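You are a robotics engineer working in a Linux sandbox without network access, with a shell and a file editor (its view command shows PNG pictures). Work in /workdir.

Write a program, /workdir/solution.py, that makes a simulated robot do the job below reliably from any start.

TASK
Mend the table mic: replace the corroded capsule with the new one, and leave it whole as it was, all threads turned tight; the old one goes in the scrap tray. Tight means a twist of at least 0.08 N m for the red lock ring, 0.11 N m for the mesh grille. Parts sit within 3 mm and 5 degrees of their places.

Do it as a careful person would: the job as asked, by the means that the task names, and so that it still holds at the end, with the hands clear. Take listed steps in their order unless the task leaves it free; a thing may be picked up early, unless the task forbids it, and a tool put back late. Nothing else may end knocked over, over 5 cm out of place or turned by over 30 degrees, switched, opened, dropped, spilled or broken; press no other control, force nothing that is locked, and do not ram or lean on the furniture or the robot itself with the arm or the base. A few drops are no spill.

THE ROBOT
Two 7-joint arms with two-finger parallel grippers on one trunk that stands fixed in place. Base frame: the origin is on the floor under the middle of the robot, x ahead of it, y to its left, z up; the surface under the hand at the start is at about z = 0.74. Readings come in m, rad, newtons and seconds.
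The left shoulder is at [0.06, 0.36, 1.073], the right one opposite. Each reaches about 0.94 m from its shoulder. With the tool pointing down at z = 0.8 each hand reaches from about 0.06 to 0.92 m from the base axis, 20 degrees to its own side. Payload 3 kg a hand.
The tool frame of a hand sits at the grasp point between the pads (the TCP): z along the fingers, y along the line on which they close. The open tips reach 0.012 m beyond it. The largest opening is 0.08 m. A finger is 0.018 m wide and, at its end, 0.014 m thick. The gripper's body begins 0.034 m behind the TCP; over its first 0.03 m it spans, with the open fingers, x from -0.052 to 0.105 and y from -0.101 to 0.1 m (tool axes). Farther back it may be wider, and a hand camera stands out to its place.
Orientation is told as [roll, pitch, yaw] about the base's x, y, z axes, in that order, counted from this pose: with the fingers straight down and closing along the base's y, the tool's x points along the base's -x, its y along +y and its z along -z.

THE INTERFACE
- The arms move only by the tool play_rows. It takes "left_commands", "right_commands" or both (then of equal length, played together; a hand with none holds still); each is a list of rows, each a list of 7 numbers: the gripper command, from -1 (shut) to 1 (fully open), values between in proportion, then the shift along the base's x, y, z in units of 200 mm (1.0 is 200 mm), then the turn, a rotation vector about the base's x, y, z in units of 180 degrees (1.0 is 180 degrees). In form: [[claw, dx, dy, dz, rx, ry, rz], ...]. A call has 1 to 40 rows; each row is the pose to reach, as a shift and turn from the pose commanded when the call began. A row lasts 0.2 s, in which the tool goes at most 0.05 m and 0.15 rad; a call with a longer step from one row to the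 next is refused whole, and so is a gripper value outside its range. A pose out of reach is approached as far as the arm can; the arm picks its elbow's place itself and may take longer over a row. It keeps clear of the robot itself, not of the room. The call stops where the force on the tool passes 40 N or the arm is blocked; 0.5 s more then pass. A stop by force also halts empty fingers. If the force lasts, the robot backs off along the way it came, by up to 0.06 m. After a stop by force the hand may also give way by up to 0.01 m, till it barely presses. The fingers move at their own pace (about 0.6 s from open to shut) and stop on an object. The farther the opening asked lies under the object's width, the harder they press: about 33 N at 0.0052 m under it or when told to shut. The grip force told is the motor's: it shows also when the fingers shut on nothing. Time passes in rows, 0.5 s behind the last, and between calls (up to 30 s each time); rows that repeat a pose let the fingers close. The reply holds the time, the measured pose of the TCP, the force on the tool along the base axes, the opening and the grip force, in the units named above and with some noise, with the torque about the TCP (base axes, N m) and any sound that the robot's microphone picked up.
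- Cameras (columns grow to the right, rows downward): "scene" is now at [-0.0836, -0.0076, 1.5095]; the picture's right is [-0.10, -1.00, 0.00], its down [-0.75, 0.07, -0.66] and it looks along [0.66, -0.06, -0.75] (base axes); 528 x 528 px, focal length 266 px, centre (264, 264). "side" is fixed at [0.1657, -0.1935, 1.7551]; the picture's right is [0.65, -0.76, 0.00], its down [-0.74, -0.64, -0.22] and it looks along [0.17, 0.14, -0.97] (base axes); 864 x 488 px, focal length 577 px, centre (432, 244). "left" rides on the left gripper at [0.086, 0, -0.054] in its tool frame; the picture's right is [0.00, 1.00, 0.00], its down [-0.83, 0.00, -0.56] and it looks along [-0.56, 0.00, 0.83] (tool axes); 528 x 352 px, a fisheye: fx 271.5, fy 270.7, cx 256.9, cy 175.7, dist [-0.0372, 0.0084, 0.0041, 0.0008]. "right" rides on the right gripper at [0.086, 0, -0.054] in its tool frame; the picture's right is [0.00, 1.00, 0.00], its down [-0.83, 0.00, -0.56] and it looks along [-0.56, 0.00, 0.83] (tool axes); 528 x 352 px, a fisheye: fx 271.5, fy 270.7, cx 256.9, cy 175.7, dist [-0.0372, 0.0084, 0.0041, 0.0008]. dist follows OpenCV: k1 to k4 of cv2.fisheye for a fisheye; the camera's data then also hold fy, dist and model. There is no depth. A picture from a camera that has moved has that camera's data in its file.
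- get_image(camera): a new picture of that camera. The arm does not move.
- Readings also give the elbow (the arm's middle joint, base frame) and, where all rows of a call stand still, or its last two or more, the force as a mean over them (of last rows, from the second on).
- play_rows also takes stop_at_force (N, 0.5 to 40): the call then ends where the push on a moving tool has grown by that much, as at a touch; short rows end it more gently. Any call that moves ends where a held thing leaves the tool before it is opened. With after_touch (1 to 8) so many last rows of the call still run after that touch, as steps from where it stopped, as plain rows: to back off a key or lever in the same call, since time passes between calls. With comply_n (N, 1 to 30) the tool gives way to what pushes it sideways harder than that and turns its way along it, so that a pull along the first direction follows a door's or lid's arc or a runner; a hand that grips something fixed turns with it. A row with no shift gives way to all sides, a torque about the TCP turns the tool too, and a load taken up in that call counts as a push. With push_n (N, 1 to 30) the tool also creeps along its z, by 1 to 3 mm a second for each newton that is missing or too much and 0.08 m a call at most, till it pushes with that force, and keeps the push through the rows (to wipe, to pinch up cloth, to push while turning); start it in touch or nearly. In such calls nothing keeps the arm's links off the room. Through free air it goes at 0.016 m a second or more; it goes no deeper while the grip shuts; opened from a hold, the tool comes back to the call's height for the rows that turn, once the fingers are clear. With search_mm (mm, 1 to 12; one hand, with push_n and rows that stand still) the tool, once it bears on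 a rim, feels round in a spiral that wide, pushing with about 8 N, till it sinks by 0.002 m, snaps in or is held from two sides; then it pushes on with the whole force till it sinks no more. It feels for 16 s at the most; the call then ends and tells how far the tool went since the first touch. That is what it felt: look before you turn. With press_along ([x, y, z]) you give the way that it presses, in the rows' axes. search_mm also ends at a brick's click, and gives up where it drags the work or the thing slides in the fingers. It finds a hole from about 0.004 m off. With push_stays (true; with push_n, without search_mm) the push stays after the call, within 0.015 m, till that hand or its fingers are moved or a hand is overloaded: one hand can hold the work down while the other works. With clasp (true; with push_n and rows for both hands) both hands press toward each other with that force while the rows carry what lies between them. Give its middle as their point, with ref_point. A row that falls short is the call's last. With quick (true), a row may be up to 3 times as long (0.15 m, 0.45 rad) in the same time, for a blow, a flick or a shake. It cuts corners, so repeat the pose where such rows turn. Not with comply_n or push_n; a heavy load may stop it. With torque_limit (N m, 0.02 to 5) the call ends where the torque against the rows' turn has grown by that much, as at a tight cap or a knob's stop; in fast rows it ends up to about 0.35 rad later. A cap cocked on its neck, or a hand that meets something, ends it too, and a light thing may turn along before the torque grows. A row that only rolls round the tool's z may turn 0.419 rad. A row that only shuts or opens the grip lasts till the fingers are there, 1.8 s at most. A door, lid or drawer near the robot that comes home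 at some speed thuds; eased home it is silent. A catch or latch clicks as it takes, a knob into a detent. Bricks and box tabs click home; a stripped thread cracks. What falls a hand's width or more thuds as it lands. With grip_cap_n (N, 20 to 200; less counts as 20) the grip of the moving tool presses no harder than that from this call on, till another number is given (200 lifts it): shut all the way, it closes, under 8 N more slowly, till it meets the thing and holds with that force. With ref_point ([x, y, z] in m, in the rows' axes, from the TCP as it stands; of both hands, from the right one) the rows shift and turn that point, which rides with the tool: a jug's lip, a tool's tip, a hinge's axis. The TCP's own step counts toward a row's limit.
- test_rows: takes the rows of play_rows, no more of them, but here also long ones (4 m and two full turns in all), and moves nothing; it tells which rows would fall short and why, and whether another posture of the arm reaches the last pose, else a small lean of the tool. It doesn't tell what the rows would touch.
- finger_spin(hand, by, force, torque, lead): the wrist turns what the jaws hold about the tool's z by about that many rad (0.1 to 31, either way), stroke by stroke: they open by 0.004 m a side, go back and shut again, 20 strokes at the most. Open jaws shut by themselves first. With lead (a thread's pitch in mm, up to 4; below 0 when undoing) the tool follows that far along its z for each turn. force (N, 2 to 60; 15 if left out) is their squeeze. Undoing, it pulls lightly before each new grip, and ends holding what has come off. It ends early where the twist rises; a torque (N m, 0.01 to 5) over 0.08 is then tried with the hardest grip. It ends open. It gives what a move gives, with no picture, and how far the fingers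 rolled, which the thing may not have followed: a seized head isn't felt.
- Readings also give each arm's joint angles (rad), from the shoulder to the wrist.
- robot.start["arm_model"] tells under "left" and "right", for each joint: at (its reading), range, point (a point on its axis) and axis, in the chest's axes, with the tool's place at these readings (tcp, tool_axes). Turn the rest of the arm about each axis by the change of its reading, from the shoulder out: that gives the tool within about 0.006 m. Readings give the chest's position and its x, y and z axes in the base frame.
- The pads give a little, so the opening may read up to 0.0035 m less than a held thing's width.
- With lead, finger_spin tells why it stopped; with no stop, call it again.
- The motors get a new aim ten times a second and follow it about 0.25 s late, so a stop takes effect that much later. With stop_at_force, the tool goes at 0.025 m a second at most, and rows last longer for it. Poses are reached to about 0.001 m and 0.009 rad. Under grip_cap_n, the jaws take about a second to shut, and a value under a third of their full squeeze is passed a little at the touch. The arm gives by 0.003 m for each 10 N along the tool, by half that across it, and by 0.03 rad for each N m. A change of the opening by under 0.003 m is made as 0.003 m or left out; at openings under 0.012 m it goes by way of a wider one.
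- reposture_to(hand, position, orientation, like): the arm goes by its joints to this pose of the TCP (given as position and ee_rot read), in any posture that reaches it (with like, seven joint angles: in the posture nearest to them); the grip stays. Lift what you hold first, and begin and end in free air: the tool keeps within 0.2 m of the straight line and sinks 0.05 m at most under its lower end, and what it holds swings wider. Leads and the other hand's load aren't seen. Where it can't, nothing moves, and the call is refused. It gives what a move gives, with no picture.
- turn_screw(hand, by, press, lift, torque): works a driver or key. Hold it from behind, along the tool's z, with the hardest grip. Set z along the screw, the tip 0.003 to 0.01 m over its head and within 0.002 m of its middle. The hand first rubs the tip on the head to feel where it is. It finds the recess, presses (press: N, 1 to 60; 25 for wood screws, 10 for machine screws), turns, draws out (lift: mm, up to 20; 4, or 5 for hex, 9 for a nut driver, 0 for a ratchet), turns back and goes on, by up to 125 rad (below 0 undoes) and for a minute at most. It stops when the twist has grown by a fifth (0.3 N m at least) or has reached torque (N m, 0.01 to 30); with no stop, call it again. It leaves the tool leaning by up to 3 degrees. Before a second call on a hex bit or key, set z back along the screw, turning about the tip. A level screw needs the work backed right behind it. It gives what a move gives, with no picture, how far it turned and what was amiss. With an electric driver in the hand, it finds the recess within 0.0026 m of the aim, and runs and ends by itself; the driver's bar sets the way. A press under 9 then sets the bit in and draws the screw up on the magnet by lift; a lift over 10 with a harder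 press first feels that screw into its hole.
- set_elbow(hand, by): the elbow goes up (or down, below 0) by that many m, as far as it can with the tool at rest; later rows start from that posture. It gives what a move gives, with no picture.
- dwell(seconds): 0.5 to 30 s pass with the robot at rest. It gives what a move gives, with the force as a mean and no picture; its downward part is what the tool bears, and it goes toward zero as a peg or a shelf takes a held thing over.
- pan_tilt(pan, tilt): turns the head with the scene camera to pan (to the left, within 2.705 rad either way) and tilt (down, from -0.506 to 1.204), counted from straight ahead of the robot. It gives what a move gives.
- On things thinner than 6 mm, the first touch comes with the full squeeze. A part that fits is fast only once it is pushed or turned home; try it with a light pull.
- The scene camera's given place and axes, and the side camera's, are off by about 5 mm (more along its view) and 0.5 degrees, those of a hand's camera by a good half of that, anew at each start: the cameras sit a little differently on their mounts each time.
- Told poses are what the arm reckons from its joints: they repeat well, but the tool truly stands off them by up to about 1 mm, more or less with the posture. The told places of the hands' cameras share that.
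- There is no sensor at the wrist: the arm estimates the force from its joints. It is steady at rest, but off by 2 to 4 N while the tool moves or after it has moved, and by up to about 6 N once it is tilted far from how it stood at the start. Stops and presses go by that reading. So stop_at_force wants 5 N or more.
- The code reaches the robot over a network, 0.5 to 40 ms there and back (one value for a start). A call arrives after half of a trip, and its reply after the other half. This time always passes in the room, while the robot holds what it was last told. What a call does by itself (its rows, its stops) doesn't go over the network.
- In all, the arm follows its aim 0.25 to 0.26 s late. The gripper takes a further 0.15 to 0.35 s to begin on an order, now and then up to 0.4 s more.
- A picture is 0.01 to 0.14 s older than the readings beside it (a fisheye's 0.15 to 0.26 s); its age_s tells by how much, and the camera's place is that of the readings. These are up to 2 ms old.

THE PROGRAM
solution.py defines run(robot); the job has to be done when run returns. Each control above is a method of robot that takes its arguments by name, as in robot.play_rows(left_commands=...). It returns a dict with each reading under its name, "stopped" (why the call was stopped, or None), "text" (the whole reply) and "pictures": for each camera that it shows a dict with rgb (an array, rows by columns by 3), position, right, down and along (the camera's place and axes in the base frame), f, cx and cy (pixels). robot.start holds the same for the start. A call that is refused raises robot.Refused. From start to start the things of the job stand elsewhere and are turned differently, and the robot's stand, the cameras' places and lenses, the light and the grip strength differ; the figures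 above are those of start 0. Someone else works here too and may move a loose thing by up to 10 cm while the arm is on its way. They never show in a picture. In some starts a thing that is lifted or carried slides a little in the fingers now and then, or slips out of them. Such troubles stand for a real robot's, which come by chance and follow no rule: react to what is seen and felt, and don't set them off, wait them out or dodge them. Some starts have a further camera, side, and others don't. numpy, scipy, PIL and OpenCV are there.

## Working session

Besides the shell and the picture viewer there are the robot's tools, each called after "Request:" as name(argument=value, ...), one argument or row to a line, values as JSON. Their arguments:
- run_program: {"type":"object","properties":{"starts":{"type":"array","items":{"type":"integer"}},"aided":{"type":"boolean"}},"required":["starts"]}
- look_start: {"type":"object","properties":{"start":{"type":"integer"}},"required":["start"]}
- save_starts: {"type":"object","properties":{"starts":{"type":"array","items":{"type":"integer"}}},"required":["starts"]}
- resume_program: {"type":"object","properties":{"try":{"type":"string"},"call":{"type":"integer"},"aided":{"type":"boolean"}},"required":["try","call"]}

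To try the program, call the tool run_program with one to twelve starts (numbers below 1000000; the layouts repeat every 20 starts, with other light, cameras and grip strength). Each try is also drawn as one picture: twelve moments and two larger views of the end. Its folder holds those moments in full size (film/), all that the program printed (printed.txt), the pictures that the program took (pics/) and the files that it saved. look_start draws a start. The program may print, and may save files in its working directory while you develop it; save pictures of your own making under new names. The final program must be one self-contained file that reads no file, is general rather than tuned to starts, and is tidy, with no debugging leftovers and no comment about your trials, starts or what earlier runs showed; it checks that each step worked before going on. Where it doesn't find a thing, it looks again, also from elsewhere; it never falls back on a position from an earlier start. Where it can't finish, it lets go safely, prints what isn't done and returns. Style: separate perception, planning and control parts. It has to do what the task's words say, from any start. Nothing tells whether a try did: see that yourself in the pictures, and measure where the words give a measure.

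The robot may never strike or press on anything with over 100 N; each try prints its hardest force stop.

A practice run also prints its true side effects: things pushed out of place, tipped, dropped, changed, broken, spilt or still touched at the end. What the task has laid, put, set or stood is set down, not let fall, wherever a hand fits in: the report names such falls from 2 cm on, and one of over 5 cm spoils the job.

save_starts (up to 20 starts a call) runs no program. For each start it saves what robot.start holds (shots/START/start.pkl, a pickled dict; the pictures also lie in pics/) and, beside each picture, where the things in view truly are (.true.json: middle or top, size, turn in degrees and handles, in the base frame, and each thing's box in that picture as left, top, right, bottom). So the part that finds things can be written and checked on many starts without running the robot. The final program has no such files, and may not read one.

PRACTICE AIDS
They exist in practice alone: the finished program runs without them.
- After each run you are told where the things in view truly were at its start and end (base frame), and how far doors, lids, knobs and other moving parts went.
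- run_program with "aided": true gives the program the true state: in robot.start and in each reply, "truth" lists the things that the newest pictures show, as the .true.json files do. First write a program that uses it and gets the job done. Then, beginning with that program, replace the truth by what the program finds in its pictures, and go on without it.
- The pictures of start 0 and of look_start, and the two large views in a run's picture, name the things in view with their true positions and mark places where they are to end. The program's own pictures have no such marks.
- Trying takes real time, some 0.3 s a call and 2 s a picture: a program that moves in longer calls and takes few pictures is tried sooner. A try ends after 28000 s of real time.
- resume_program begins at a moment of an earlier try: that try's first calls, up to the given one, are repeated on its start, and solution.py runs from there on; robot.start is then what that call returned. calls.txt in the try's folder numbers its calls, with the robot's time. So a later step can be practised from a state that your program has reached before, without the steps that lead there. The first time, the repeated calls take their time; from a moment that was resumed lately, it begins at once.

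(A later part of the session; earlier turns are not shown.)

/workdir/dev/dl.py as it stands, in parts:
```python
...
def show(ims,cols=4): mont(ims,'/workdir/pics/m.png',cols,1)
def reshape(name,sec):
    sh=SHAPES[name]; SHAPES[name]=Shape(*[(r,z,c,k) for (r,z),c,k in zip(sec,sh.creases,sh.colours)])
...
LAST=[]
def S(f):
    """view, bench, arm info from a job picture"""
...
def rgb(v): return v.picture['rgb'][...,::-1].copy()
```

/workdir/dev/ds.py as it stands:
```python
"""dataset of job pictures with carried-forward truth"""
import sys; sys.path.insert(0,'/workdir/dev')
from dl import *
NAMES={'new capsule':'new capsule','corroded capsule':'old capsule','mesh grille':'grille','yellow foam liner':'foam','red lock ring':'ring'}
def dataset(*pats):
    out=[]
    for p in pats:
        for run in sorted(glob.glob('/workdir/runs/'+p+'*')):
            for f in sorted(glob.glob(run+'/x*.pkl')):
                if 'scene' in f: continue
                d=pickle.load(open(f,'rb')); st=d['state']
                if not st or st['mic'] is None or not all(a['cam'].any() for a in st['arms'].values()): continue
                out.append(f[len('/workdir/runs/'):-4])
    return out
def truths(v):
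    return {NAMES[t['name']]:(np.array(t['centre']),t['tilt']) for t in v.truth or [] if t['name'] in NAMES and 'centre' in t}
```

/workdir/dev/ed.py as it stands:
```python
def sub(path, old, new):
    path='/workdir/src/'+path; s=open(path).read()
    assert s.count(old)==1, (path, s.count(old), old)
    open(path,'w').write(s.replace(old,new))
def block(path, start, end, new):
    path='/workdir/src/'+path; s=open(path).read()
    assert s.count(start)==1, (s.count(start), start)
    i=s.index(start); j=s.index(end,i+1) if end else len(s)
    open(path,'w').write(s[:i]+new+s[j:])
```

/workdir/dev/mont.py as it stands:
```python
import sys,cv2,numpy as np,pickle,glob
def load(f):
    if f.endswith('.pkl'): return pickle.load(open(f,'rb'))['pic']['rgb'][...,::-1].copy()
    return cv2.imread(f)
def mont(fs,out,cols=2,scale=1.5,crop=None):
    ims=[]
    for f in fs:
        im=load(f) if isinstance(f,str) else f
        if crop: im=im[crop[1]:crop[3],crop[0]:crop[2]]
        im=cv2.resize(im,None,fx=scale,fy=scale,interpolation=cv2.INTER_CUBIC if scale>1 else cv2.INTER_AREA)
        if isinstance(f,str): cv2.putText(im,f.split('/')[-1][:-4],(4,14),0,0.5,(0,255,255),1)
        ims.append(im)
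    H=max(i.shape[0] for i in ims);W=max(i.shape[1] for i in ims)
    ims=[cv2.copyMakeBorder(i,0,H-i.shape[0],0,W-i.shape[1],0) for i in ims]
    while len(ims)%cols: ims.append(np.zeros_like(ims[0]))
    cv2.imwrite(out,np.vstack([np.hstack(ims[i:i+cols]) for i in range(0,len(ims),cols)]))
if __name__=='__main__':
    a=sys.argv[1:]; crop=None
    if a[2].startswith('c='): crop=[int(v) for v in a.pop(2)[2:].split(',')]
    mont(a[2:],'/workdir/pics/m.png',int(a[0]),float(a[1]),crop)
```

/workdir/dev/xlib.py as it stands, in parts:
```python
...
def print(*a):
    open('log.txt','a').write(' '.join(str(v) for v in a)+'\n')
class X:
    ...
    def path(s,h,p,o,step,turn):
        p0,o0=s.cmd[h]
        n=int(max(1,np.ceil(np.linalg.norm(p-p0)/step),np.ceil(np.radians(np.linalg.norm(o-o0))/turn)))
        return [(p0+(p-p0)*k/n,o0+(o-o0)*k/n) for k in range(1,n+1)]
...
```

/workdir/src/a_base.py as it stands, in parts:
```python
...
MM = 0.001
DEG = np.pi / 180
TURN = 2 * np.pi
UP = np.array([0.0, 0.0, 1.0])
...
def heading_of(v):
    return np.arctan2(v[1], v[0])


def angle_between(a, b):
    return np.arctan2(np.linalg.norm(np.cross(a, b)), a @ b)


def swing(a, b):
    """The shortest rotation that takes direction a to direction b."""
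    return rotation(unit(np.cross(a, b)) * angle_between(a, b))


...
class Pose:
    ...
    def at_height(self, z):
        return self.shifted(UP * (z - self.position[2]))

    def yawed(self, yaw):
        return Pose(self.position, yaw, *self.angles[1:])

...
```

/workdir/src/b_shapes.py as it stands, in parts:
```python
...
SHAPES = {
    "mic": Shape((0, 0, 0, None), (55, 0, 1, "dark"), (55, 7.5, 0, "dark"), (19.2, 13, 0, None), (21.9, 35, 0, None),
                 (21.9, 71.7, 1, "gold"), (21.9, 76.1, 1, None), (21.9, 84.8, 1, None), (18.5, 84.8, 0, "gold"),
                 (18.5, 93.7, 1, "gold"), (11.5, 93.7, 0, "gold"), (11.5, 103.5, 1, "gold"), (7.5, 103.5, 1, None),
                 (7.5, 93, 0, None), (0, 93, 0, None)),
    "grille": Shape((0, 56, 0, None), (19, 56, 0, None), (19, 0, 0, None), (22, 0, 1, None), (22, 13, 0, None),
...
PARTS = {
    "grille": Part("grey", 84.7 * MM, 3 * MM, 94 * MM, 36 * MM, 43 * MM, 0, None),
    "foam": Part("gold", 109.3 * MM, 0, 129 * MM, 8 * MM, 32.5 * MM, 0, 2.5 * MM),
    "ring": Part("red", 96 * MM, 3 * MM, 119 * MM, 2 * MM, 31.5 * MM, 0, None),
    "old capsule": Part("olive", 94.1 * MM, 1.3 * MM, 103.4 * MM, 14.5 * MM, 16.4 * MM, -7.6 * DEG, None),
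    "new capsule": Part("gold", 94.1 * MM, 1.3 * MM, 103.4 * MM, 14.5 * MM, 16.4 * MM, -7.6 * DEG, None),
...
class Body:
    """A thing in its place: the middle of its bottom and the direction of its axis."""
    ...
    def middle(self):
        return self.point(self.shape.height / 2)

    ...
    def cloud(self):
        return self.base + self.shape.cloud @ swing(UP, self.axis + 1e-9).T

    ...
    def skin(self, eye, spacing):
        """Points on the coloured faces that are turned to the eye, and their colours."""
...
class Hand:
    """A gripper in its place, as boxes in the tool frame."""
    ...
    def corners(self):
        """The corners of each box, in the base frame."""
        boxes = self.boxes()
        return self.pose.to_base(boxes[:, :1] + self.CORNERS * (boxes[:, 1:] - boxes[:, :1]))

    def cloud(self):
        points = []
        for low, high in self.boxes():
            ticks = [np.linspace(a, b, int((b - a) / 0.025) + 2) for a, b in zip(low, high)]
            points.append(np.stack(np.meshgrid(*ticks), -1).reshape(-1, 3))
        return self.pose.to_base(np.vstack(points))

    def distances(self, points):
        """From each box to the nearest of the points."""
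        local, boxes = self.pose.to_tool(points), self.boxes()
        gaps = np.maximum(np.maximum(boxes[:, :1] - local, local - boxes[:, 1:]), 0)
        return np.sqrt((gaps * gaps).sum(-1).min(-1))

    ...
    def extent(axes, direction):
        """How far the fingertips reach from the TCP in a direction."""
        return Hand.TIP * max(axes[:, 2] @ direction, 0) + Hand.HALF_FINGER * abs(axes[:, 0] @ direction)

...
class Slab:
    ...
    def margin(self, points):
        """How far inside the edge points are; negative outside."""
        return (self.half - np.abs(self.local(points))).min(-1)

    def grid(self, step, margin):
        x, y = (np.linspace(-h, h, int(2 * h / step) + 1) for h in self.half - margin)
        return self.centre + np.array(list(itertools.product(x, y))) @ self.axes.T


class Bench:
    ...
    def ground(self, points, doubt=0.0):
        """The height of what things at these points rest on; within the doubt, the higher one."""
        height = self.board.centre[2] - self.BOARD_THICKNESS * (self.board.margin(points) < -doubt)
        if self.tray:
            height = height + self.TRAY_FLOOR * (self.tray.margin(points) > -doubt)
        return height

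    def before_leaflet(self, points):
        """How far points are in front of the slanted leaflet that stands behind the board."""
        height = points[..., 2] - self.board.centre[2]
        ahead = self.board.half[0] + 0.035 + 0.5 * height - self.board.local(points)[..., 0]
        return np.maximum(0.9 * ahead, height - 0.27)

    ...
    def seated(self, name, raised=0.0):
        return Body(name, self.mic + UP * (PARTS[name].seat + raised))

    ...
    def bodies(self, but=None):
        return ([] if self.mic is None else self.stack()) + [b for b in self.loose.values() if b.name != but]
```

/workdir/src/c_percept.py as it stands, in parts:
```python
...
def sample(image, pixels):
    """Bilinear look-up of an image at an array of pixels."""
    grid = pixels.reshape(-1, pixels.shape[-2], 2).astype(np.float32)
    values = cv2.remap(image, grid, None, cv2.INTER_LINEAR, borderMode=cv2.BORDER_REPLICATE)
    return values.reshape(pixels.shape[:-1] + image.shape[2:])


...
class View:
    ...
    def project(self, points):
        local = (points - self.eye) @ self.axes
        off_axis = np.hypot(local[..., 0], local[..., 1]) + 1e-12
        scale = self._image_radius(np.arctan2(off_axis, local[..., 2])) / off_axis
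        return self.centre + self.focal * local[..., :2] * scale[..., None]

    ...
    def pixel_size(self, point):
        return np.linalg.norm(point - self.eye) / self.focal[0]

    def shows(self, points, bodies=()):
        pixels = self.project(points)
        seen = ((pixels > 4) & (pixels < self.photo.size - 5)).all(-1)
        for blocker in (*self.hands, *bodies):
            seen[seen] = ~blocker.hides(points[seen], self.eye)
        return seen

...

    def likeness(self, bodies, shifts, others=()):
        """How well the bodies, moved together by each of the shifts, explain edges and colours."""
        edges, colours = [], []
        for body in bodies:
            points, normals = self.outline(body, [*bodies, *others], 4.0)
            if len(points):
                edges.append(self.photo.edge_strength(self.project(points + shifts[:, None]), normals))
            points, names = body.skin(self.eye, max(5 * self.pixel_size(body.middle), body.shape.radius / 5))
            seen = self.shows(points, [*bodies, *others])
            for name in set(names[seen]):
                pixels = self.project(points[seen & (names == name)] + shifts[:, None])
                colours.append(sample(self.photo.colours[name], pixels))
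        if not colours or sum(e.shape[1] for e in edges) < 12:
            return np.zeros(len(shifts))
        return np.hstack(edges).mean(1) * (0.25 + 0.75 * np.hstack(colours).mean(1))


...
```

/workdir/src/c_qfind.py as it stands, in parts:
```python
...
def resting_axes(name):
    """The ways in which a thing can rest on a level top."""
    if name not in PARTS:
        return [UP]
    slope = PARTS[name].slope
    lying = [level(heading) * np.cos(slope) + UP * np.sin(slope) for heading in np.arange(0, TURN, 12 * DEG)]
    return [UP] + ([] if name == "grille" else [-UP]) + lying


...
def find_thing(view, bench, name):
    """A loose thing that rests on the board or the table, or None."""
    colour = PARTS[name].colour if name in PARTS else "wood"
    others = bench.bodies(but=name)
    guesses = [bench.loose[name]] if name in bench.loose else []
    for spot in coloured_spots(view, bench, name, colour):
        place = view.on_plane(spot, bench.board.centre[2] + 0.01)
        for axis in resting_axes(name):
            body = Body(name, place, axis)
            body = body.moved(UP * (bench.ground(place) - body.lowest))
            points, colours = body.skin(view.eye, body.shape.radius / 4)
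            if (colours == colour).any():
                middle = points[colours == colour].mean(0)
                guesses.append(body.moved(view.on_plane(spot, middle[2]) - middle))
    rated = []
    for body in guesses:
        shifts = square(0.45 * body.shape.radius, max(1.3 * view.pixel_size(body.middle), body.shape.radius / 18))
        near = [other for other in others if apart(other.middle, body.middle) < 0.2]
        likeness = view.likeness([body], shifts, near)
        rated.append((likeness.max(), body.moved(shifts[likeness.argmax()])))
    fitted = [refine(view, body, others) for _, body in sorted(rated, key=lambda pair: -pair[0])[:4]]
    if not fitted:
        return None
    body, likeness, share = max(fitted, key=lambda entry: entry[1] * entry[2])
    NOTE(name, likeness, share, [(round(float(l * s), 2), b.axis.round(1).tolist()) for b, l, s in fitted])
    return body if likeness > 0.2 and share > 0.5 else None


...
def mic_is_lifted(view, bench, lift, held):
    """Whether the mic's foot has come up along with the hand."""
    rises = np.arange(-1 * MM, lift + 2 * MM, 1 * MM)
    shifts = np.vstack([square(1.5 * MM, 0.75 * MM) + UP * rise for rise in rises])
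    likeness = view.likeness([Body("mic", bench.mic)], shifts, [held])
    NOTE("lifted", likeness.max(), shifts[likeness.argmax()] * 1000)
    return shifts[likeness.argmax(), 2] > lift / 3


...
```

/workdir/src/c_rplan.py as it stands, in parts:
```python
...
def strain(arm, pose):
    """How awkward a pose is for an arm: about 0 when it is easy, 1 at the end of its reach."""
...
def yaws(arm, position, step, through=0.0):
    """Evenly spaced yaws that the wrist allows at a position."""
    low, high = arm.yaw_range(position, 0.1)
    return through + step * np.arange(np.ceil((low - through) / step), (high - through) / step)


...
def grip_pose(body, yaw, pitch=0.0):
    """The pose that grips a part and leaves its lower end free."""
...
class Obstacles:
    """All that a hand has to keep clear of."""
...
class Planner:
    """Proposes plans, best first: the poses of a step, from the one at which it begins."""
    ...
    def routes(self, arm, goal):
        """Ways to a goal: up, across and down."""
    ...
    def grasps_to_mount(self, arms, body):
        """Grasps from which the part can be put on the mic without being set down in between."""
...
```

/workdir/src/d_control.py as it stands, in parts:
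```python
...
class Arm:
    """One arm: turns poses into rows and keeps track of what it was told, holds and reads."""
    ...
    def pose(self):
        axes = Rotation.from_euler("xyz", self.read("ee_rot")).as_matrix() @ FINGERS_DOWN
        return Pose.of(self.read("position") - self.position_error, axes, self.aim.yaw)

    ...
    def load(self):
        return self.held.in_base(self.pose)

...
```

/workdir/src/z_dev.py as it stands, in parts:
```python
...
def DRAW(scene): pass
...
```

```bash
cd /workdir; cat > /tmp/p5.py <<'EOF'
import sys; sys.path.insert(0,'/workdir/dev')
from ed import *
sub('c_percept.py','''    def likeness(self, bodies, shifts, others=()):''','''    def spill(self, body, colour):
        """How much of a colour there is just outside a body's silhouette."""
        hull = cv2.convexHull(np.round(self.project(body.cloud())).astype(np.int32))
        outside = cv2.fillConvexPoly(np.ones(self.photo.size[::-1], np.uint8), hull, 0)
        band = np.abs(cv2.distanceTransform(outside, cv2.DIST_L2, 3) - 3.5) < 1.5
        return self.photo.colours[colour][band].sum() / (band.sum() + 1)

    def likeness(self, bodies, shifts, others=()):''')
sub('b_shapes.py','''        return self.base + self.shape.cloud @ swing(UP, self.axis + 1e-9).T''','''        return self.base + self.shape.cloud @ swing(UP, self.axis + 1e-9).T''')
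sub('c_qfind.py','''    body, likeness, share = max(fitted, key=lambda entry: entry[1] * entry[2])
''','''    DRAW((fitted, colour, others))
    body, likeness, share = max(fitted, key=lambda entry: entry[1] * entry[2])
''')
sub('c_qfind.py','''[Body("mic", bench.mic)], shifts''','''[Body("mic", bench.mic)], shifts''')
sub('c_qfind.py','''[UP] + ([] if name == "grille" else [-UP]) + lying''','''[UP, -UP, *lying]''')
EOF
python3 /tmp/p5.py
cat > dev/cand.py <<'EOF'
import sys; sys.path.insert(0,'/workdir/dev')
from ds import *
def one(a):
    f,tr=a
    v,B=S(f); out=[]
    held={x['held'][0] for x in pickle.load(open(v.file,'rb'))['state']['arms'].values() if x['held']}
    if v.load: v.hands.append(v.load)
    for name in PARTS:
        if name in B.mounted or name in held or name not in tr: continue
        if tr[name][0][2]>0.8 and name in B.loose: continue
        keep=dict(B.loose); B.loose={k:b for k,b in keep.items() if k!=name}
        del LAST[:]; find_thing(v,B,name); B.loose=keep
        c,tilt=tr[name]; vis=v.shows(Body(name,c-UP*SHAPES[name].height/2).cloud(),B.bodies(but=name)).mean()
        cs=[]
        for b,l,s in (LAST[0][0] if LAST else []):
            cs.append((l,s,v.spill(b,LAST[0][1]),v.shows(b.cloud(),LAST[0][2]).mean(),v.pixel_size(b.middle)*1000,np.linalg.norm(b.middle-c)*1000,np.degrees(angle_between(b.axis,UP))-tilt))
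        out.append((f,name,vis,v.pixel_size(c)*1000,np.array(cs).reshape(-1,7)))
    return out
if __name__=='__main__':
    from multiprocessing import Pool
    jobs=[]; run=None
    for f in dataset(*sys.argv[1:]):
        if f[:12]!=run: run=f[:12]; tr={}
        d=pickle.load(open('/workdir/runs/'+f+'.pkl','rb')); v=type('v',(),{'truth':d['truth']}); tr={**tr,**truths(v)}; jobs.append((f,tr))
    with Pool(2) as p: R=sum(p.map(one,jobs,4),[])
    pickle.dump(R,open('/tmp/cand.pkl','wb')); print(len(jobs),len(R))
EOF
time python3 dev/cand.py 020_start12 021_
```

```text
888 2463
real	5m24.670s
user	10m38.734s
sys	0m4.283s
```

```bash
cd /workdir; cat > /tmp/c2.py <<'EOF'
import pickle,numpy as np
np.set_printoptions(suppress=True,precision=2,linewidth=200)
R=pickle.load(open('/tmp/cand.pkl','rb'))
for name in ('new capsule','old capsule','foam','ring','grille'):
    Tq=[];F=[];W=[];miss=[];n=0
    for f,nm,vis,px,C in R:
        if nm!=name: continue
        q=C[:,0]*C[:,1]*(1-(0 if name=='grille' else 2)*C[:,2])
        good=(C[:,5]<8)&(np.abs(C[:,6])<30); far=C[:,5]>35
        if vis>0.9 and px<1.6:
            n+=1
            if good.any():
                i=np.where(good)[0][q[good].argmax()]; Tq.append([q[i],*C[i,:5]])
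                if q.argmax()!=i and not good[q.argmax()]: W.append((f[4:],round(q[i],2),round(q.max(),2),C[q.argmax(),[5,6]].round()))
            else: miss.append((f[4:],round(px,1)))
        ok=far&(C[:,3]>0.8)&(C[:,4]<1.8)
        if ok.any(): i=np.where(ok)[0][q[ok].argmax()]; F.append((round(q[i],2),f[4:],C[i,:6]))
    Tq=np.array(Tq); print('==',name,n,'true q pct',np.percentile(Tq[:,0],[0,2,10,50]),'spill',np.percentile(Tq[:,3],[50,90,100]),'missed',len(miss),miss[:6])
    print(' wrong best',len(W),W[:5])
    for x in sorted(F,key=lambda x:-x[0])[:6]: print('   false',x)
EOF
python3 /tmp/c2.py | sed 's/np.float64//g; s/array//g'
```

```text
== new capsule 181 true q pct [0.06 0.17 0.24 0.32] spill [0.   0.03 0.07] missed 12 [('start129/x017_left', (1.3)), ('start129/x018_left', (1.2)), ('start150/x030_left', (1.4)), ('start150/x043_right', (0.6)), ('start150/x044_right', (0.6)), ('start150/x045_right', (0.6))]
 wrong best 0 []
   false ((0.03), 'start150/x020_left', ([  0.14,   0.32,   0.18,   1.  ,   1.05, 698.54]))
   false ((0.03), 'start157/x057_left', ([ 0.28,  0.24,  0.28,  0.92,  1.57, 93.6 ]))
== old capsule 88 true q pct [0.23 0.24 0.3  0.38] spill [0.   0.01 0.11] missed 15 [('start120/x032_right', (0.9)), ('start121/x033_right', (1.5)), ('start121/x034_right', (1.5)), ('start121/x036_right', (1.5)), ('start126/x033_right', (1.5)), ('start126/x034_right', (1.5))]
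 wrong best 1 [('start147/x073_left', (0.39), (0.39), ([  2., 180.]))]
   false ((0.42), 'start150/x040_left', ([  0.49,   0.86,   0.  ,   1.  ,   0.9 , 274.04]))
   false ((0.3), 'start150/x041_left', ([  0.37,   0.81,   0.  ,   0.97,   0.77, 274.56]))
   false ((0.25), 'start151/x031_left', ([  0.38,   0.76,   0.07,   0.91,   1.21, 483.18]))
   false ((0.24), 'start150/x031_left', ([  0.34,   0.84,   0.07,   1.  ,   1.05, 425.17]))
   false ((0.17), 'start150/x035_left', ([  0.31,   0.6 ,   0.03,   1.  ,   1.51, 424.76]))
   false ((0.17), 'start157/x041_left', ([  0.37,   0.46,   0.  ,   1.  ,   0.65, 206.11]))
== foam 175 true q pct [0.29 0.55 0.63 0.73] spill [0. 0. 0.] missed 4 [('start121/x049_left', (0.5)), ('start121/x050_left', (0.9)), ('start123/x038_right', (1.2)), ('start123/x039_right', (1.2))]
 wrong best 2 [('start123/x033_right', (0.29), (0.32), ([14., 90.])), ('start144/x059_left', (0.69), (0.71), ([ 6., 90.]))]
   false ((0.1), 'start147/x022_left', ([  0.17,   0.58,   0.02,   0.9 ,   0.98, 257.92]))
   false ((0.1), 'start150/x031_left', ([  0.18,   0.56,   0.  ,   1.  ,   1.03, 469.83]))
   false ((0.09), 'start126/x029_right', ([  0.18,   0.61,   0.07,   0.84,   0.53, 464.52]))
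   false ((0.09), 'start151/x026_left', ([  0.22,   0.45,   0.03,   0.86,   1.22, 516.48]))
   false ((0.09), 'start151/x031_left', ([  0.23,   0.4 ,   0.  ,   0.82,   1.15, 513.09]))
   false ((0.08), 'start126/x034_right', ([ 0.22,  0.35,  0.  ,  0.81,  1.43, 35.31]))
== ring 114 true q pct [0.23 0.29 0.5  0.62] spill [0. 0. 0.] missed 6 [('start126/x033_right', (1.1)), ('start126/x034_right', (1.1)), ('start126/x036_right', (1.1)), ('start147/x037_right', (1.5)), ('start152/x032_right', (1.6)), ('start152/x033_right', (1.6))]
 wrong best 5 [('start120/x033_right', (0.25), (0.25), ([  5., 180.])), ('start120/x034_right', (0.23), (0.25), ([  4., 180.])), ('start147/x034_right', (0.29), (0.41), ([  3., 180.])), ('start148/x030_right', (0.32), (0.35), ([  1., 180.])), ('start148/x031_right', (0.36), (0.37), ([  1., 180.]))]
   false ((0.21), 'start144/x033_right', ([  0.46,   0.69,   0.18,   1.  ,   1.04, 678.69]))
   false ((0.21), 'start144/x039_right', ([  0.45,   0.71,   0.18,   1.  ,   1.04, 678.95]))
   false ((0.19), 'start144/x030_right', ([  0.43,   0.71,   0.18,   1.  ,   1.04, 679.27]))
   false ((0.19), 'start144/x036_right', ([  0.45,   0.67,   0.18,   1.  ,   1.05, 679.49]))
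   false ((0.16), 'start144/x037_right', ([  0.34,   0.53,   0.07,   1.  ,   0.67, 610.63]))
   false ((0.15), 'start144/x032_right', ([  0.33,   0.49,   0.04,   1.  ,   0.68, 613.  ]))
== grille 323 true q pct [0.14 0.16 0.2  0.3 ] spill [0.02 0.22 0.47] missed 91 [('start120/x033_right', (0.9)), ('start120/x034_right', (0.9)), ('start121/x033_right', (0.9)), ('start121/x034_right', (1.0)), ('start121/x036_right', (0.9)), ('start123/x042_left', (1.3))]
 wrong best 2 [('start148/x021_left', (0.21), (0.23), ([23., 90.])), ('start150/x018_left', (0.15), (0.16), ([  6., 180.]))]
   false ((0.24), 'start120/x042_right', ([ 0.35,  0.68,  0.48,  1.  ,  1.78, 38.74]))
   false ((0.22), 'start120/x050_right', ([ 0.34,  0.65,  0.47,  1.  ,  1.78, 36.86]))
   false ((0.22), 'start145/x024_left', ([ 0.34,  0.65,  0.59,  1.  ,  1.17, 45.99]))
   false ((0.21), 'start154/x053_right', ([ 0.29,  0.71,  0.31,  1.  ,  1.66, 63.28]))
   false ((0.2), 'start144/x042_right', ([ 0.4 ,  0.52,  0.57,  1.  ,  1.68, 39.27]))
   false ((0.19), 'start120/x049_right', ([ 0.32,  0.58,  0.47,  1.  ,  1.79, 39.46]))
```

```bash
cd /workdir; cat > dev/pl.py <<'EOF'
"""offline job from a state file"""
import sys; sys.path.insert(0,'/workdir/dev')
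from dl import *
def rich(o):
    if isinstance(o, tuple) and o and isinstance(o[0], str) and o[0] == 'obj':
        c = globals()[o[1]]; x = c.__new__(c); x.__dict__.update({k: rich(v) for k, v in o[2].items()}); return x
    if isinstance(o, tuple) and o and isinstance(o[0], str) and o[0] == 'body': return Body(*o[1:])
    if isinstance(o, dict): return {k: rich(v) for k, v in o.items()}
    return o
def planner(run,i=-1):
    f=sorted(glob.glob(f'/workdir/runs/{run}/state*.pkl'))[i]; st=pickle.load(open(f,'rb')); B=rich(st['job']['bench']); arms=[]
    for d in st['arms']:
        a=Arm.__new__(Arm); a.__dict__.update(rich(d)); arms.append(a)
    return Planner(B,arms),B,arms
EOF
cat > /tmp/c3.py <<'EOF'
import sys; sys.path.insert(0,'/workdir/dev')
from pl import *
P,B,arms=planner('021_start151'); b=B.loose['new capsule']; print(b.middle*1000,b.axis,B.loose['nest'].middle*1000,B.board.centre,B.board.half,B.board.heading)
O=Obstacles(B,B.bodies(but=b.name))
for turn in (0,90,180,270):
  for pitch in (0,24):
    yaw=heading_of(b.axis)+turn*DEG; pose=grip_pose(b,yaw,pitch*DEG); floor=B.ground(Hand(pose,0.05).corners()[:4],8*MM).max(); pose=pose.at_height(max(pose.position[2],floor+Hand.extent(pose.axes,-UP)+1.8*MM))
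    across=abs(pose.axes[:,1]@b.axis); op=across*b.shape.height+np.sqrt(1-across**2)*2*b.shape.radius+9*MM; h=Hand(pose,op)
    print(round(yaw/DEG),pitch,[ (round(y/DEG),round(strain(a,pose.yawed(y)),2)) for a in arms for y in yaws(a,b.middle,TURN,yaw)],(h.distances(O.things)-O.MARGINS).round(4)*1000,round(B.before_leaflet(h.corners()).min()*1000))
EOF
python3 /tmp/c3.py; grep "=====\|!!!\|T new\|^new caps" runs/021_start144/log.txt | sed -n '12,50p' | cut -c1-130
```

```text
[ 633.38 -149.41  759.19] [-0.82  0.55 -0.13] [ 630.2  -124.77  753.46] [0.53 0.12 0.75] [0.15 0.29] 0.0
146 0 [(-214, np.float64(0.88)), (146, np.float64(0.28))] [16.8 23.3 -1.5 10.  31.  60. ] -28
146 24 [(-214, np.float64(0.62)), (146, np.float64(0.17))] [16.8 22.5 -1.5  8.3 23.4 52.4] 10
236 0 [(-124, np.float64(0.91))] [22.9 28.7 -1.5 10.  31.  60. ] -31
236 24 [(-124, np.float64(0.98))] [22.2 32.3 -1.5 14.1 34.  63. ] -1
326 0 [(-34, np.float64(0.88)), (-34, np.float64(0.28))] [-1.5 10.  16.8 23.3 31.  60. ] 12
326 24 [(-34, np.float64(1.24)), (-34, np.float64(0.5))] [-1.5 10.3 16.8 26.3 31.2 60.2] -6
416 0 [(56, np.float64(0.91)), (56, np.float64(0.29))] [-1.5 10.  22.9 28.7 31.  60. ] -5
416 24 [(56, np.float64(0.89)), (56, np.float64(0.58))] [-1.5  8.5 23.3 27.7 18.9 47.9] -19
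===== take_off ['ring']
===== take_off ['old capsule']
new capsule 0.352 0.623 [(0.19, [-0.7, -0.6, -0.1]), (0.22, [-0.7, -0.7, -0.1]), (0.21, [-0.7, -0.7, -0.1]), (0.12, [0.0, 0.0, 1.0
===== put_on ['new capsule']
new capsule 0.393 0.834 [(0.32, [-0.7, -0.7, -0.1]), (0.33, [-0.7, -0.7, -0.1]), (0.33, [-0.7, -0.7, -0.1]), (0.07, [-0.9, -0.5, -
new capsule 0.393 0.834 [(0.32, [-0.7, -0.7, -0.1]), (0.33, [-0.7, -0.7, -0.1]), (0.33, [-0.7, -0.7, -0.1]), (0.07, [-0.9, -0.5, -
      T new capsule [0.418, -0.27, 0.886] yaw -70.0 tilt 98
      T new capsule [0.418, -0.27, 0.76] yaw -70.0 tilt 98
new capsule 0.449 0.784 [(0.35, [-0.5, -0.9, -0.1]), (0.2, [-0.6, -0.8, -0.0]), (0.34, [-0.5, -0.9, -0.1]), (0.1, [-0.6, -0.8, -0.
new capsule 0.434 0.776 [(0.32, [-0.5, -0.9, -0.1]), (0.31, [-0.5, -0.9, -0.1]), (0.31, [-0.5, -0.9, -0.1]), (0.34, [-0.5, -0.9, -
new capsule 0.434 0.776 [(0.32, [-0.5, -0.9, -0.1]), (0.31, [-0.5, -0.9, -0.1]), (0.31, [-0.5, -0.9, -0.1]), (0.34, [-0.5, -0.9, -
      T new capsule [0.418, -0.27, 0.886] yaw -73.0 tilt 99
      T new capsule [0.418, -0.271, 0.76] yaw -70.0 tilt 98
new capsule 0.449 0.821 [(0.37, [-0.5, -0.9, -0.1]), (0.22, [-0.6, -0.8, -0.0]), (0.09, [-0.3, -1.0, -0.1]), (0.37, [-0.5, -0.9, -
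new capsule 0.432 0.871 [(0.33, [-0.5, -0.9, -0.1]), (0.33, [-0.5, -0.9, -0.1]), (0.32, [-0.5, -0.9, -0.1]), (0.38, [-0.5, -0.9, -
new capsule 0.432 0.871 [(0.33, [-0.5, -0.9, -0.1]), (0.33, [-0.5, -0.9, -0.1]), (0.32, [-0.5, -0.9, -0.1]), (0.38, [-0.5, -0.9, -
      T new capsule [0.419, -0.27, 0.887] yaw -75.0 tilt 100
      T new capsule [0.417, -0.27, 0.76] yaw -69.0 tilt 98
new capsule 0.445 0.806 [(0.36, [-0.5, -0.9, -0.1]), (0.22, [-0.6, -0.8, 0.0]), (0.36, [-0.5, -0.9, -0.1]), (0.28, [-0.5, -0.9, -0
!!!!! the new capsule cannot be gripped the right way
===== put_on ['new capsule']
new capsule 0.439 0.799 [(0.33, [-0.5, -0.9, -0.1]), (0.33, [-0.5, -0.9, -0.1]), (0.32, [-0.5, -0.9, -0.1]), (0.35, [-0.5, -0.9, -
new capsule 0.439 0.799 [(0.33, [-0.5, -0.9, -0.1]), (0.33, [-0.5, -0.9, -0.1]), (0.32, [-0.5, -0.9, -0.1]), (0.35, [-0.5, -0.9, -
      T new capsule [0.418, -0.27, 0.886] yaw -67.0 tilt 97
      T new capsule [0.418, -0.27, 0.76] yaw -70.0 tilt 98
new capsule 0.448 0.828 [(0.37, [-0.5, -0.9, -0.1]), (0.21, [-0.6, -0.8, -0.0]), (0.09, [-0.3, -0.9, -0.1]), (0.37, [-0.5, -0.9, -
new capsule 0.366 0.735 [(0.27, [-0.5, -0.9, -0.1]), (0.27, [-0.5, -0.9, -0.1]), (0.12, [-0.4, -0.9, -0.1]), (0.26, [-0.5, -0.8, -
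new capsule 0.366 0.735 [(0.27, [-0.5, -0.9, -0.1]), (0.27, [-0.5, -0.9, -0.1]), (0.12, [-0.4, -0.9, -0.1]), (0.26, [-0.5, -0.8, -
      T new capsule [0.419, -0.271, 0.886] yaw 20.0 tilt 98
      T new capsule [0.419, -0.271, 0.76] yaw 19.0 tilt 98
new capsule 0.522 0.846 [(0.43, [0.9, -0.5, -0.1]), (0.44, [0.9, -0.5, -0.1]), (0.44, [0.9, -0.5, -0.1]), (0.09, [0.7, -0.7, -0.1]
new capsule 0.469 0.699 [(0.33, [0.9, -0.5, -0.1]), (0.33, [0.9, -0.5, -0.1]), (0.33, [0.9, -0.5, -0.1]), (0.07, [0.0, 0.0, 1.0])]
new capsule 0.469 0.699 [(0.33, [0.9, -0.5, -0.1]), (0.33, [0.9, -0.5, -0.1]), (0.33, [0.9, -0.5, -0.1]), (0.07, [0.0, 0.0, 1.0])]
      T new capsule [0.469, -0.143, 0.882] yaw -83.0 tilt 1
      T new capsule [0.469, -0.145, 0.862] yaw -83.0 tilt 1
===== press_capsule []
===== put_on ['ring']
      T new capsule [0.469, -0.144, 0.86] yaw -83.0 tilt 0
===== tighten ['ring']
```

```bash
cd /workdir; n=$(grep -n 'T new capsule .0.418, -0.27, 0.76' runs/021_start144/log.txt | head -1 | cut -d: -f1); sed -n "$((n-3)),$((n+16))p" runs/021_start144/log.txt | sed "s/F \[[^]]*\] Tz [^ ]*//"| cut -c1-220; python3 - <<'EOF'
import json,glob
for s in (0,3):
  for t in json.load(open(glob.glob(f'/workdir/shots/{s}/pics/*scene*.true.json')[0])):
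    print(s,{k:v for k,v in t.items() if k not in('box',)}) if s==0 or 'leaf' in t['name'] else 0
EOF
```

```text
#179 278.1 r 1 [0.4181, -0.27, 0.7621] [-30.1, -0.1, 0.1]  w 0.05 g 0.1   
#180 279.8 r 6 [0.4173, -0.2701, 0.8167] [-30.0, 0.2, -0.1]  w 0.05 g 0.1   
#181 pic x031 right 
      T new capsule [0.418, -0.27, 0.76] yaw -70.0 tilt 98
new capsule 0.449 0.784 [(0.35, [-0.5, -0.9, -0.1]), (0.2, [-0.6, -0.8, -0.0]), (0.34, [-0.5, -0.9, -0.1]), (0.1, [-0.6, -0.8, -0.1])]
#183 283.6 r 15 [0.4199, -0.5096, 1.0934] [0.0, -0.2, -0.4]  w 0.05 g 0.0   
#184 284.8 r 1 [0.4199, -0.5096, 1.0934] [0.0, -0.2, -0.4]  w 0.0799 g 0.1   
#186 288.0 r 13 [0.4186, -0.2698, 0.8182] [-29.3, 0.2, -0.1]  w 0.0799 g 0.0   
#187 289.1 r 1 [0.4186, -0.2698, 0.8182] [-29.3, 0.2, -0.1]  w 0.0529 g 0.0   
#188 pic x032 right 
new capsule 0.434 0.776 [(0.32, [-0.5, -0.9, -0.1]), (0.31, [-0.5, -0.9, -0.1]), (0.31, [-0.5, -0.9, -0.1]), (0.34, [-0.5, -0.9, -0.1])]
new capsule 0.434 0.776 [(0.32, [-0.5, -0.9, -0.1]), (0.31, [-0.5, -0.9, -0.1]), (0.31, [-0.5, -0.9, -0.1]), (0.34, [-0.5, -0.9, -0.1])]
#190 290.9 r 3 [0.4189, -0.2684, 0.8181] [-29.8, 0.2, -0.1]  w 0.0529 g 0.0   
#191 293.8 r 12 [0.4183, -0.2688, 0.7627] [-29.8, 0.2, -0.1]  w 0.0529 g 0.0 {'stop_at_force': 7.0}  
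#192 295.7 r 1 [0.4182, -0.2692, 0.7628] [-29.8, 0.2, -0.1]  w 0.0353 g 33.0   
#193 297.8 r 8 [0.4177, -0.2686, 0.8889] [-29.8, 0.2, -0.1]  w 0.0353 g 32.6   
#195 299.2 r 3 [0.4176, -0.2698, 0.889] [-29.8, 0.2, -0.1]  w 0.0353 g 33.0   
#196 pic x033 right 
      T new capsule [0.418, -0.27, 0.886] yaw -73.0 tilt 99
#198 300.6 r 3 [0.4176, -0.2697, 0.889] [-29.8, 0.2, -0.1]  w 0.0353 g 32.7   Traceback (most recent call last):
  File "<stdin>", line 4, in <module>
AttributeError: 'str' object has no attribute 'items'
```

```bash
cd /workdir; python3 - <<'EOF'
import json,glob
d=json.load(open(glob.glob(f'/workdir/shots/0/pics/*scene*.true.json')[0])); print(type(d),list(d)[:5])
for t in (d.get('things') or d.get('truth') or list(d.values())[0]): print(str({k:v for k,v in t.items() if k not in('box',)})[:200])
EOF
cat > /tmp/c4.py <<'EOF'
import sys; sys.path.insert(0,'/workdir/dev')
from pl import *
import glob
fs=sorted(glob.glob('/workdir/runs/021_start144/state*.pkl'))
for i,f in enumerate(fs):
    P,B,arms=planner('021_start144',i)
    b=B.loose.get('new capsule')
    if b and abs(b.middle[0]-0.418)<0.01 and not B.mounted:
        print(f[-8:],b.middle,b.axis)
        for a in arms:
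            a.reply={a.side+'_position':a.aim.position+a.position_error,a.side+'_ee_rot':[0,0,0],a.side+'_width':0.08}
        for pl in P.grasps_to_mount(arms[::-1],b):
            print(pl.arm.side,pl.poses[0].position,pl.poses[0].angles/DEG,strain(pl.arm,pl.poses[1]),len(list(P.routes(pl.arm,pl.poses[0]))))
EOF
python3 /tmp/c4.py
```

```text
<class 'dict'> ['time_s', 'things']
{'name': 'new capsule', 'centre': [0.346, -0.232, 0.76], 'size': [0.023, 0.023, 0.036], 'yaw': 147.0, 'tilt': 98, 'foot_top_z': [0.746, 0.773]}
{'name': 'mesh grille', 'centre': [0.32, -0.145, 0.868], 'size': [0.044, 0.044, 0.068], 'yaw': -90.0, 'tilt': 0, 'foot_top_z': [0.834, 0.902]}
{'name': 'scrap tray', 'top': [0.475, 0.185, 0.753], 'size': [0.088, 0.068], 'yaw': -90.0}
{'name': 'microphone leaflet', 'centre': [0.675, -0.025, 0.873], 'size': [0.42, 0.193, 0.265], 'yaw': -90.0, 'tilt': 0, 'foot_top_z': [0.74, 1.005]}
{'name': 'table mic', 'centre': [0.32, -0.145, 0.8], 'size': [0.11, 0.11, 0.103], 'yaw': -90.0, 'tilt': 0, 'foot_top_z': [0.749, 0.852]}
{'name': 'blue project board', 'centre': [0.38, -0.025, 0.75], 'size': [0.58, 0.31, 0.02], 'yaw': -90.0, 'tilt': 0, 'foot_top_z': [0.74, 0.759]}
{'name': 'scrap tray', 'centre': [0.475, 0.185, 0.76], 'size': [0.1, 0.08, 0.022], 'yaw': -90.0, 'tilt': 0, 'foot_top_z': [0.749, 0.771]}
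0231.pkl [ 0.42 -0.27  0.76] [-0.48 -0.87 -0.13]
left [ 0.41 -0.29  0.82] [-118.88   16.      0.  ] 0.875706210145897 0
left [ 0.4  -0.29  0.82] [-118.88   22.      0.  ] 0.9312432731476792 0
left [ 0.41 -0.29  0.82] [-118.88   16.      0.  ] 0.875706210145897 0
left [ 0.4  -0.29  0.82] [-118.88   22.      0.  ] 0.9312432731476792 0
```

```bash
cd /workdir; cat > /tmp/c5.py <<'EOF'
import sys; sys.path.insert(0,'/workdir/dev')
from ds import *
ims=[]
for f in ('021_start151/x032','021_start147/x062','021_start153/x049','020_start120/x033'):
    v,B=S(f); im=rgb(v).astype(np.float32); l=im.mean(2); l*=90/max(np.median(l[44:-117,105:-105]),10)
    fine=np.abs(l-cv2.medianBlur(l,5))/(cv2.blur(l,(7,7))+25); busy=cv2.medianBlur(np.clip(cv2.blur(fine,(3,3))*255*8,0,255).astype(np.uint8),11)
    ims+=[rgb(v),cv2.cvtColor(busy,cv2.COLOR_GRAY2BGR)]
show(ims,2)
EOF
python3 /tmp/c5.py
```

```text
(no output)
```

View /workdir/pics/m.png

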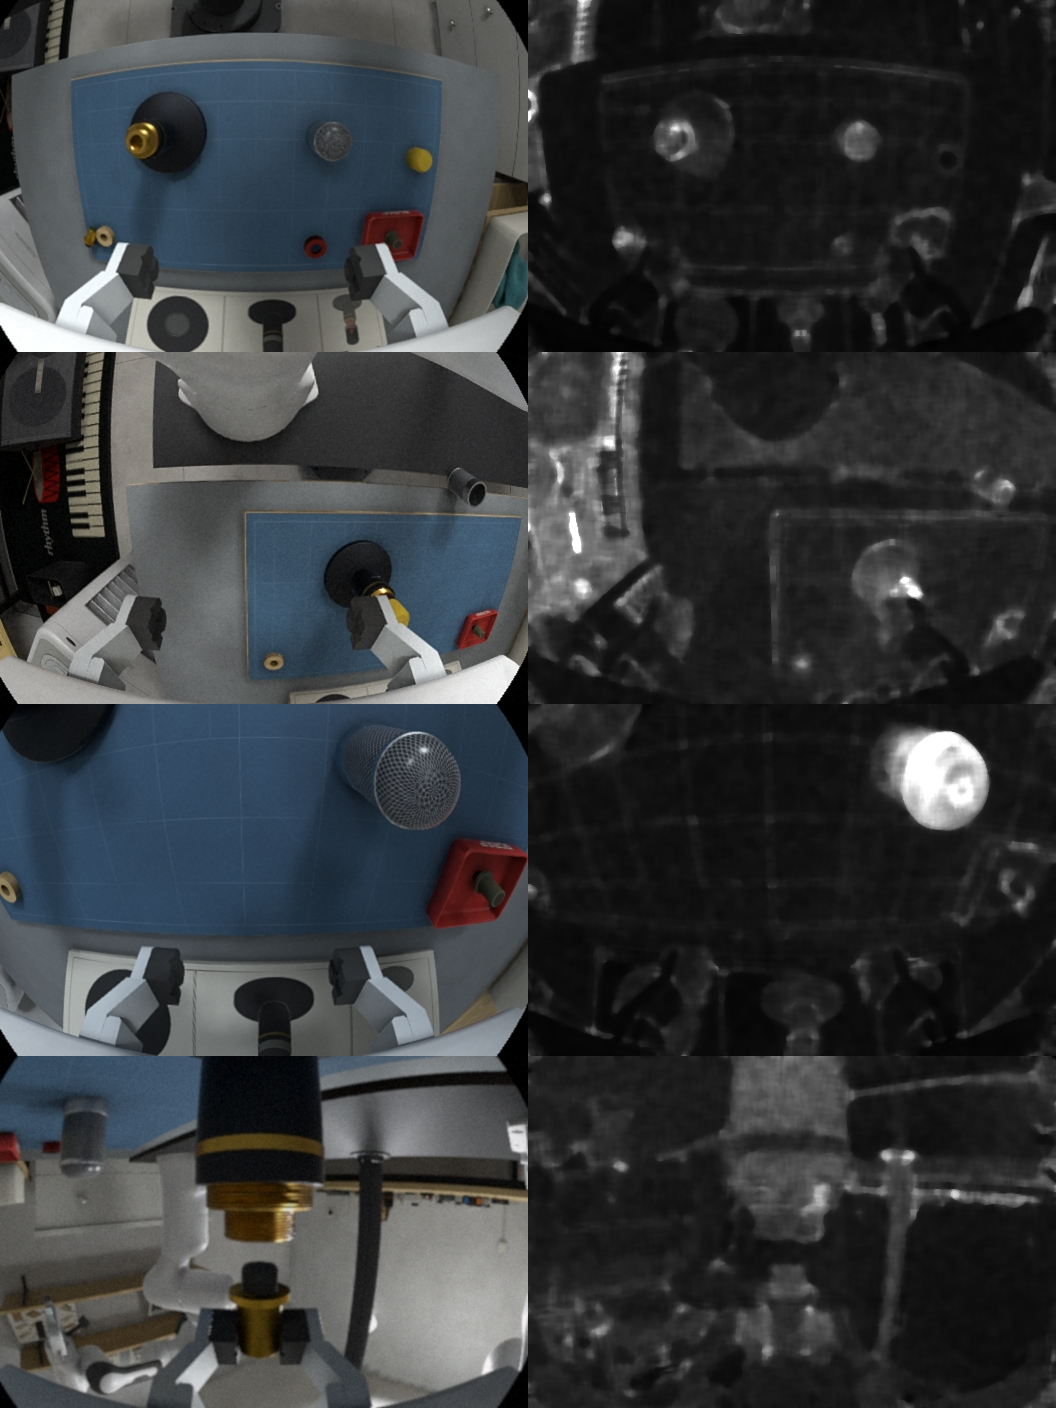

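```bash
cd /workdir; cat > /tmp/c6.py <<'EOF'
import sys; sys.path.insert(0,'/workdir/dev')
from ds import *
import collections
R=collections.defaultdict(list)
for f in dataset('020_','021_')[::2]:
    v,B=S(f); tr=truths(v); im=cv2.GaussianBlur(v.photo.image,(0,0),0.8)
    L=dict(B.loose)
    if B.mounted==['old capsule']: L['old capsule']=B.seated('old capsule')
    for name,col in (('old capsule','olive'),('new capsule','gold')):
        if name in tr and name in L and np.linalg.norm(L[name].middle-tr[name][0])<0.004:
            b=L[name]; P,c=b.skin(v.eye,0.002); P=P[c==col]; P=P[v.shows(P,[b,*B.bodies(but=name)][:1])]
            if len(P)>30 and v.pixel_size(b.middle)<0.0012:
                r,g,bl=sample(im,v.project(P)).T
                R[name].append([*np.percentile((r-bl)/(r+bl+12),[25,50,75]),*np.percentile((r+g+bl)/3,[25,50,75]),np.median((r-g)/(r+g+12))])
for k,v in R.items(): print(k,len(v)); print(np.percentile(v,[2,10,50,90,98],axis=0).round(2))
EOF
python3 /tmp/c6.py
```

```text
new capsule 66
[[  0.05   0.25   0.45  31.5   43.74  51.79  -0.05]
 [  0.13   0.37   0.51  38.01  61.68  77.77   0.07]
 [  0.28   0.5    0.61  56.72  73.79  91.68   0.1 ]
 [  0.46   0.6    0.67  70.48  90.47 113.1    0.17]
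 [  0.55   0.66   0.71  78.37  96.93 120.06   0.22]]
old capsule 38
[[  0.06   0.09   0.1   26.28  33.08  38.26  -0.  ]
 [  0.07   0.09   0.11  31.24  35.56  41.27   0.  ]
 [  0.1    0.13   0.17  54.75  58.56  64.49   0.03]
 [  0.16   0.19   0.24  88.   101.87 111.18   0.06]
 [  0.29   0.32   0.39  91.06 103.46 113.41   0.14]]
```

```bash
cd /workdir; cat > /tmp/c7.py <<'EOF'
import sys; sys.path.insert(0,'/workdir/dev')
from ds import *
R=[];N=[]
for f in dataset('020_','021_')[::3]:
    v,B=S(f); im=cv2.GaussianBlur(v.photo.image,(0,0),0.8)
    P=B.board.grid(0.01,-0.04); P=P[B.board.margin(P)<-0.012]; P[:,2]=0.74; P=P[v.shows(P,B.bodies())]
    if len(P)>100 and v.eye[2]>0.92:
        r,g,bl=sample(im,v.project(P)).T; R.append([*np.percentile((r-bl)/(r+bl+12),[50,90]),np.median((r+g+bl)/3)])
print(len(R)); print(np.percentile(R,[2,10,50,90,98],axis=0).round(2))
EOF
python3 /tmp/c7.py
```

```text
223
[[ -0.09  -0.06  79.35]
 [ -0.06  -0.04  87.18]
 [ -0.03   0.   104.34]
 [ -0.01   0.5  129.45]
 [  0.     0.56 143.02]]
```

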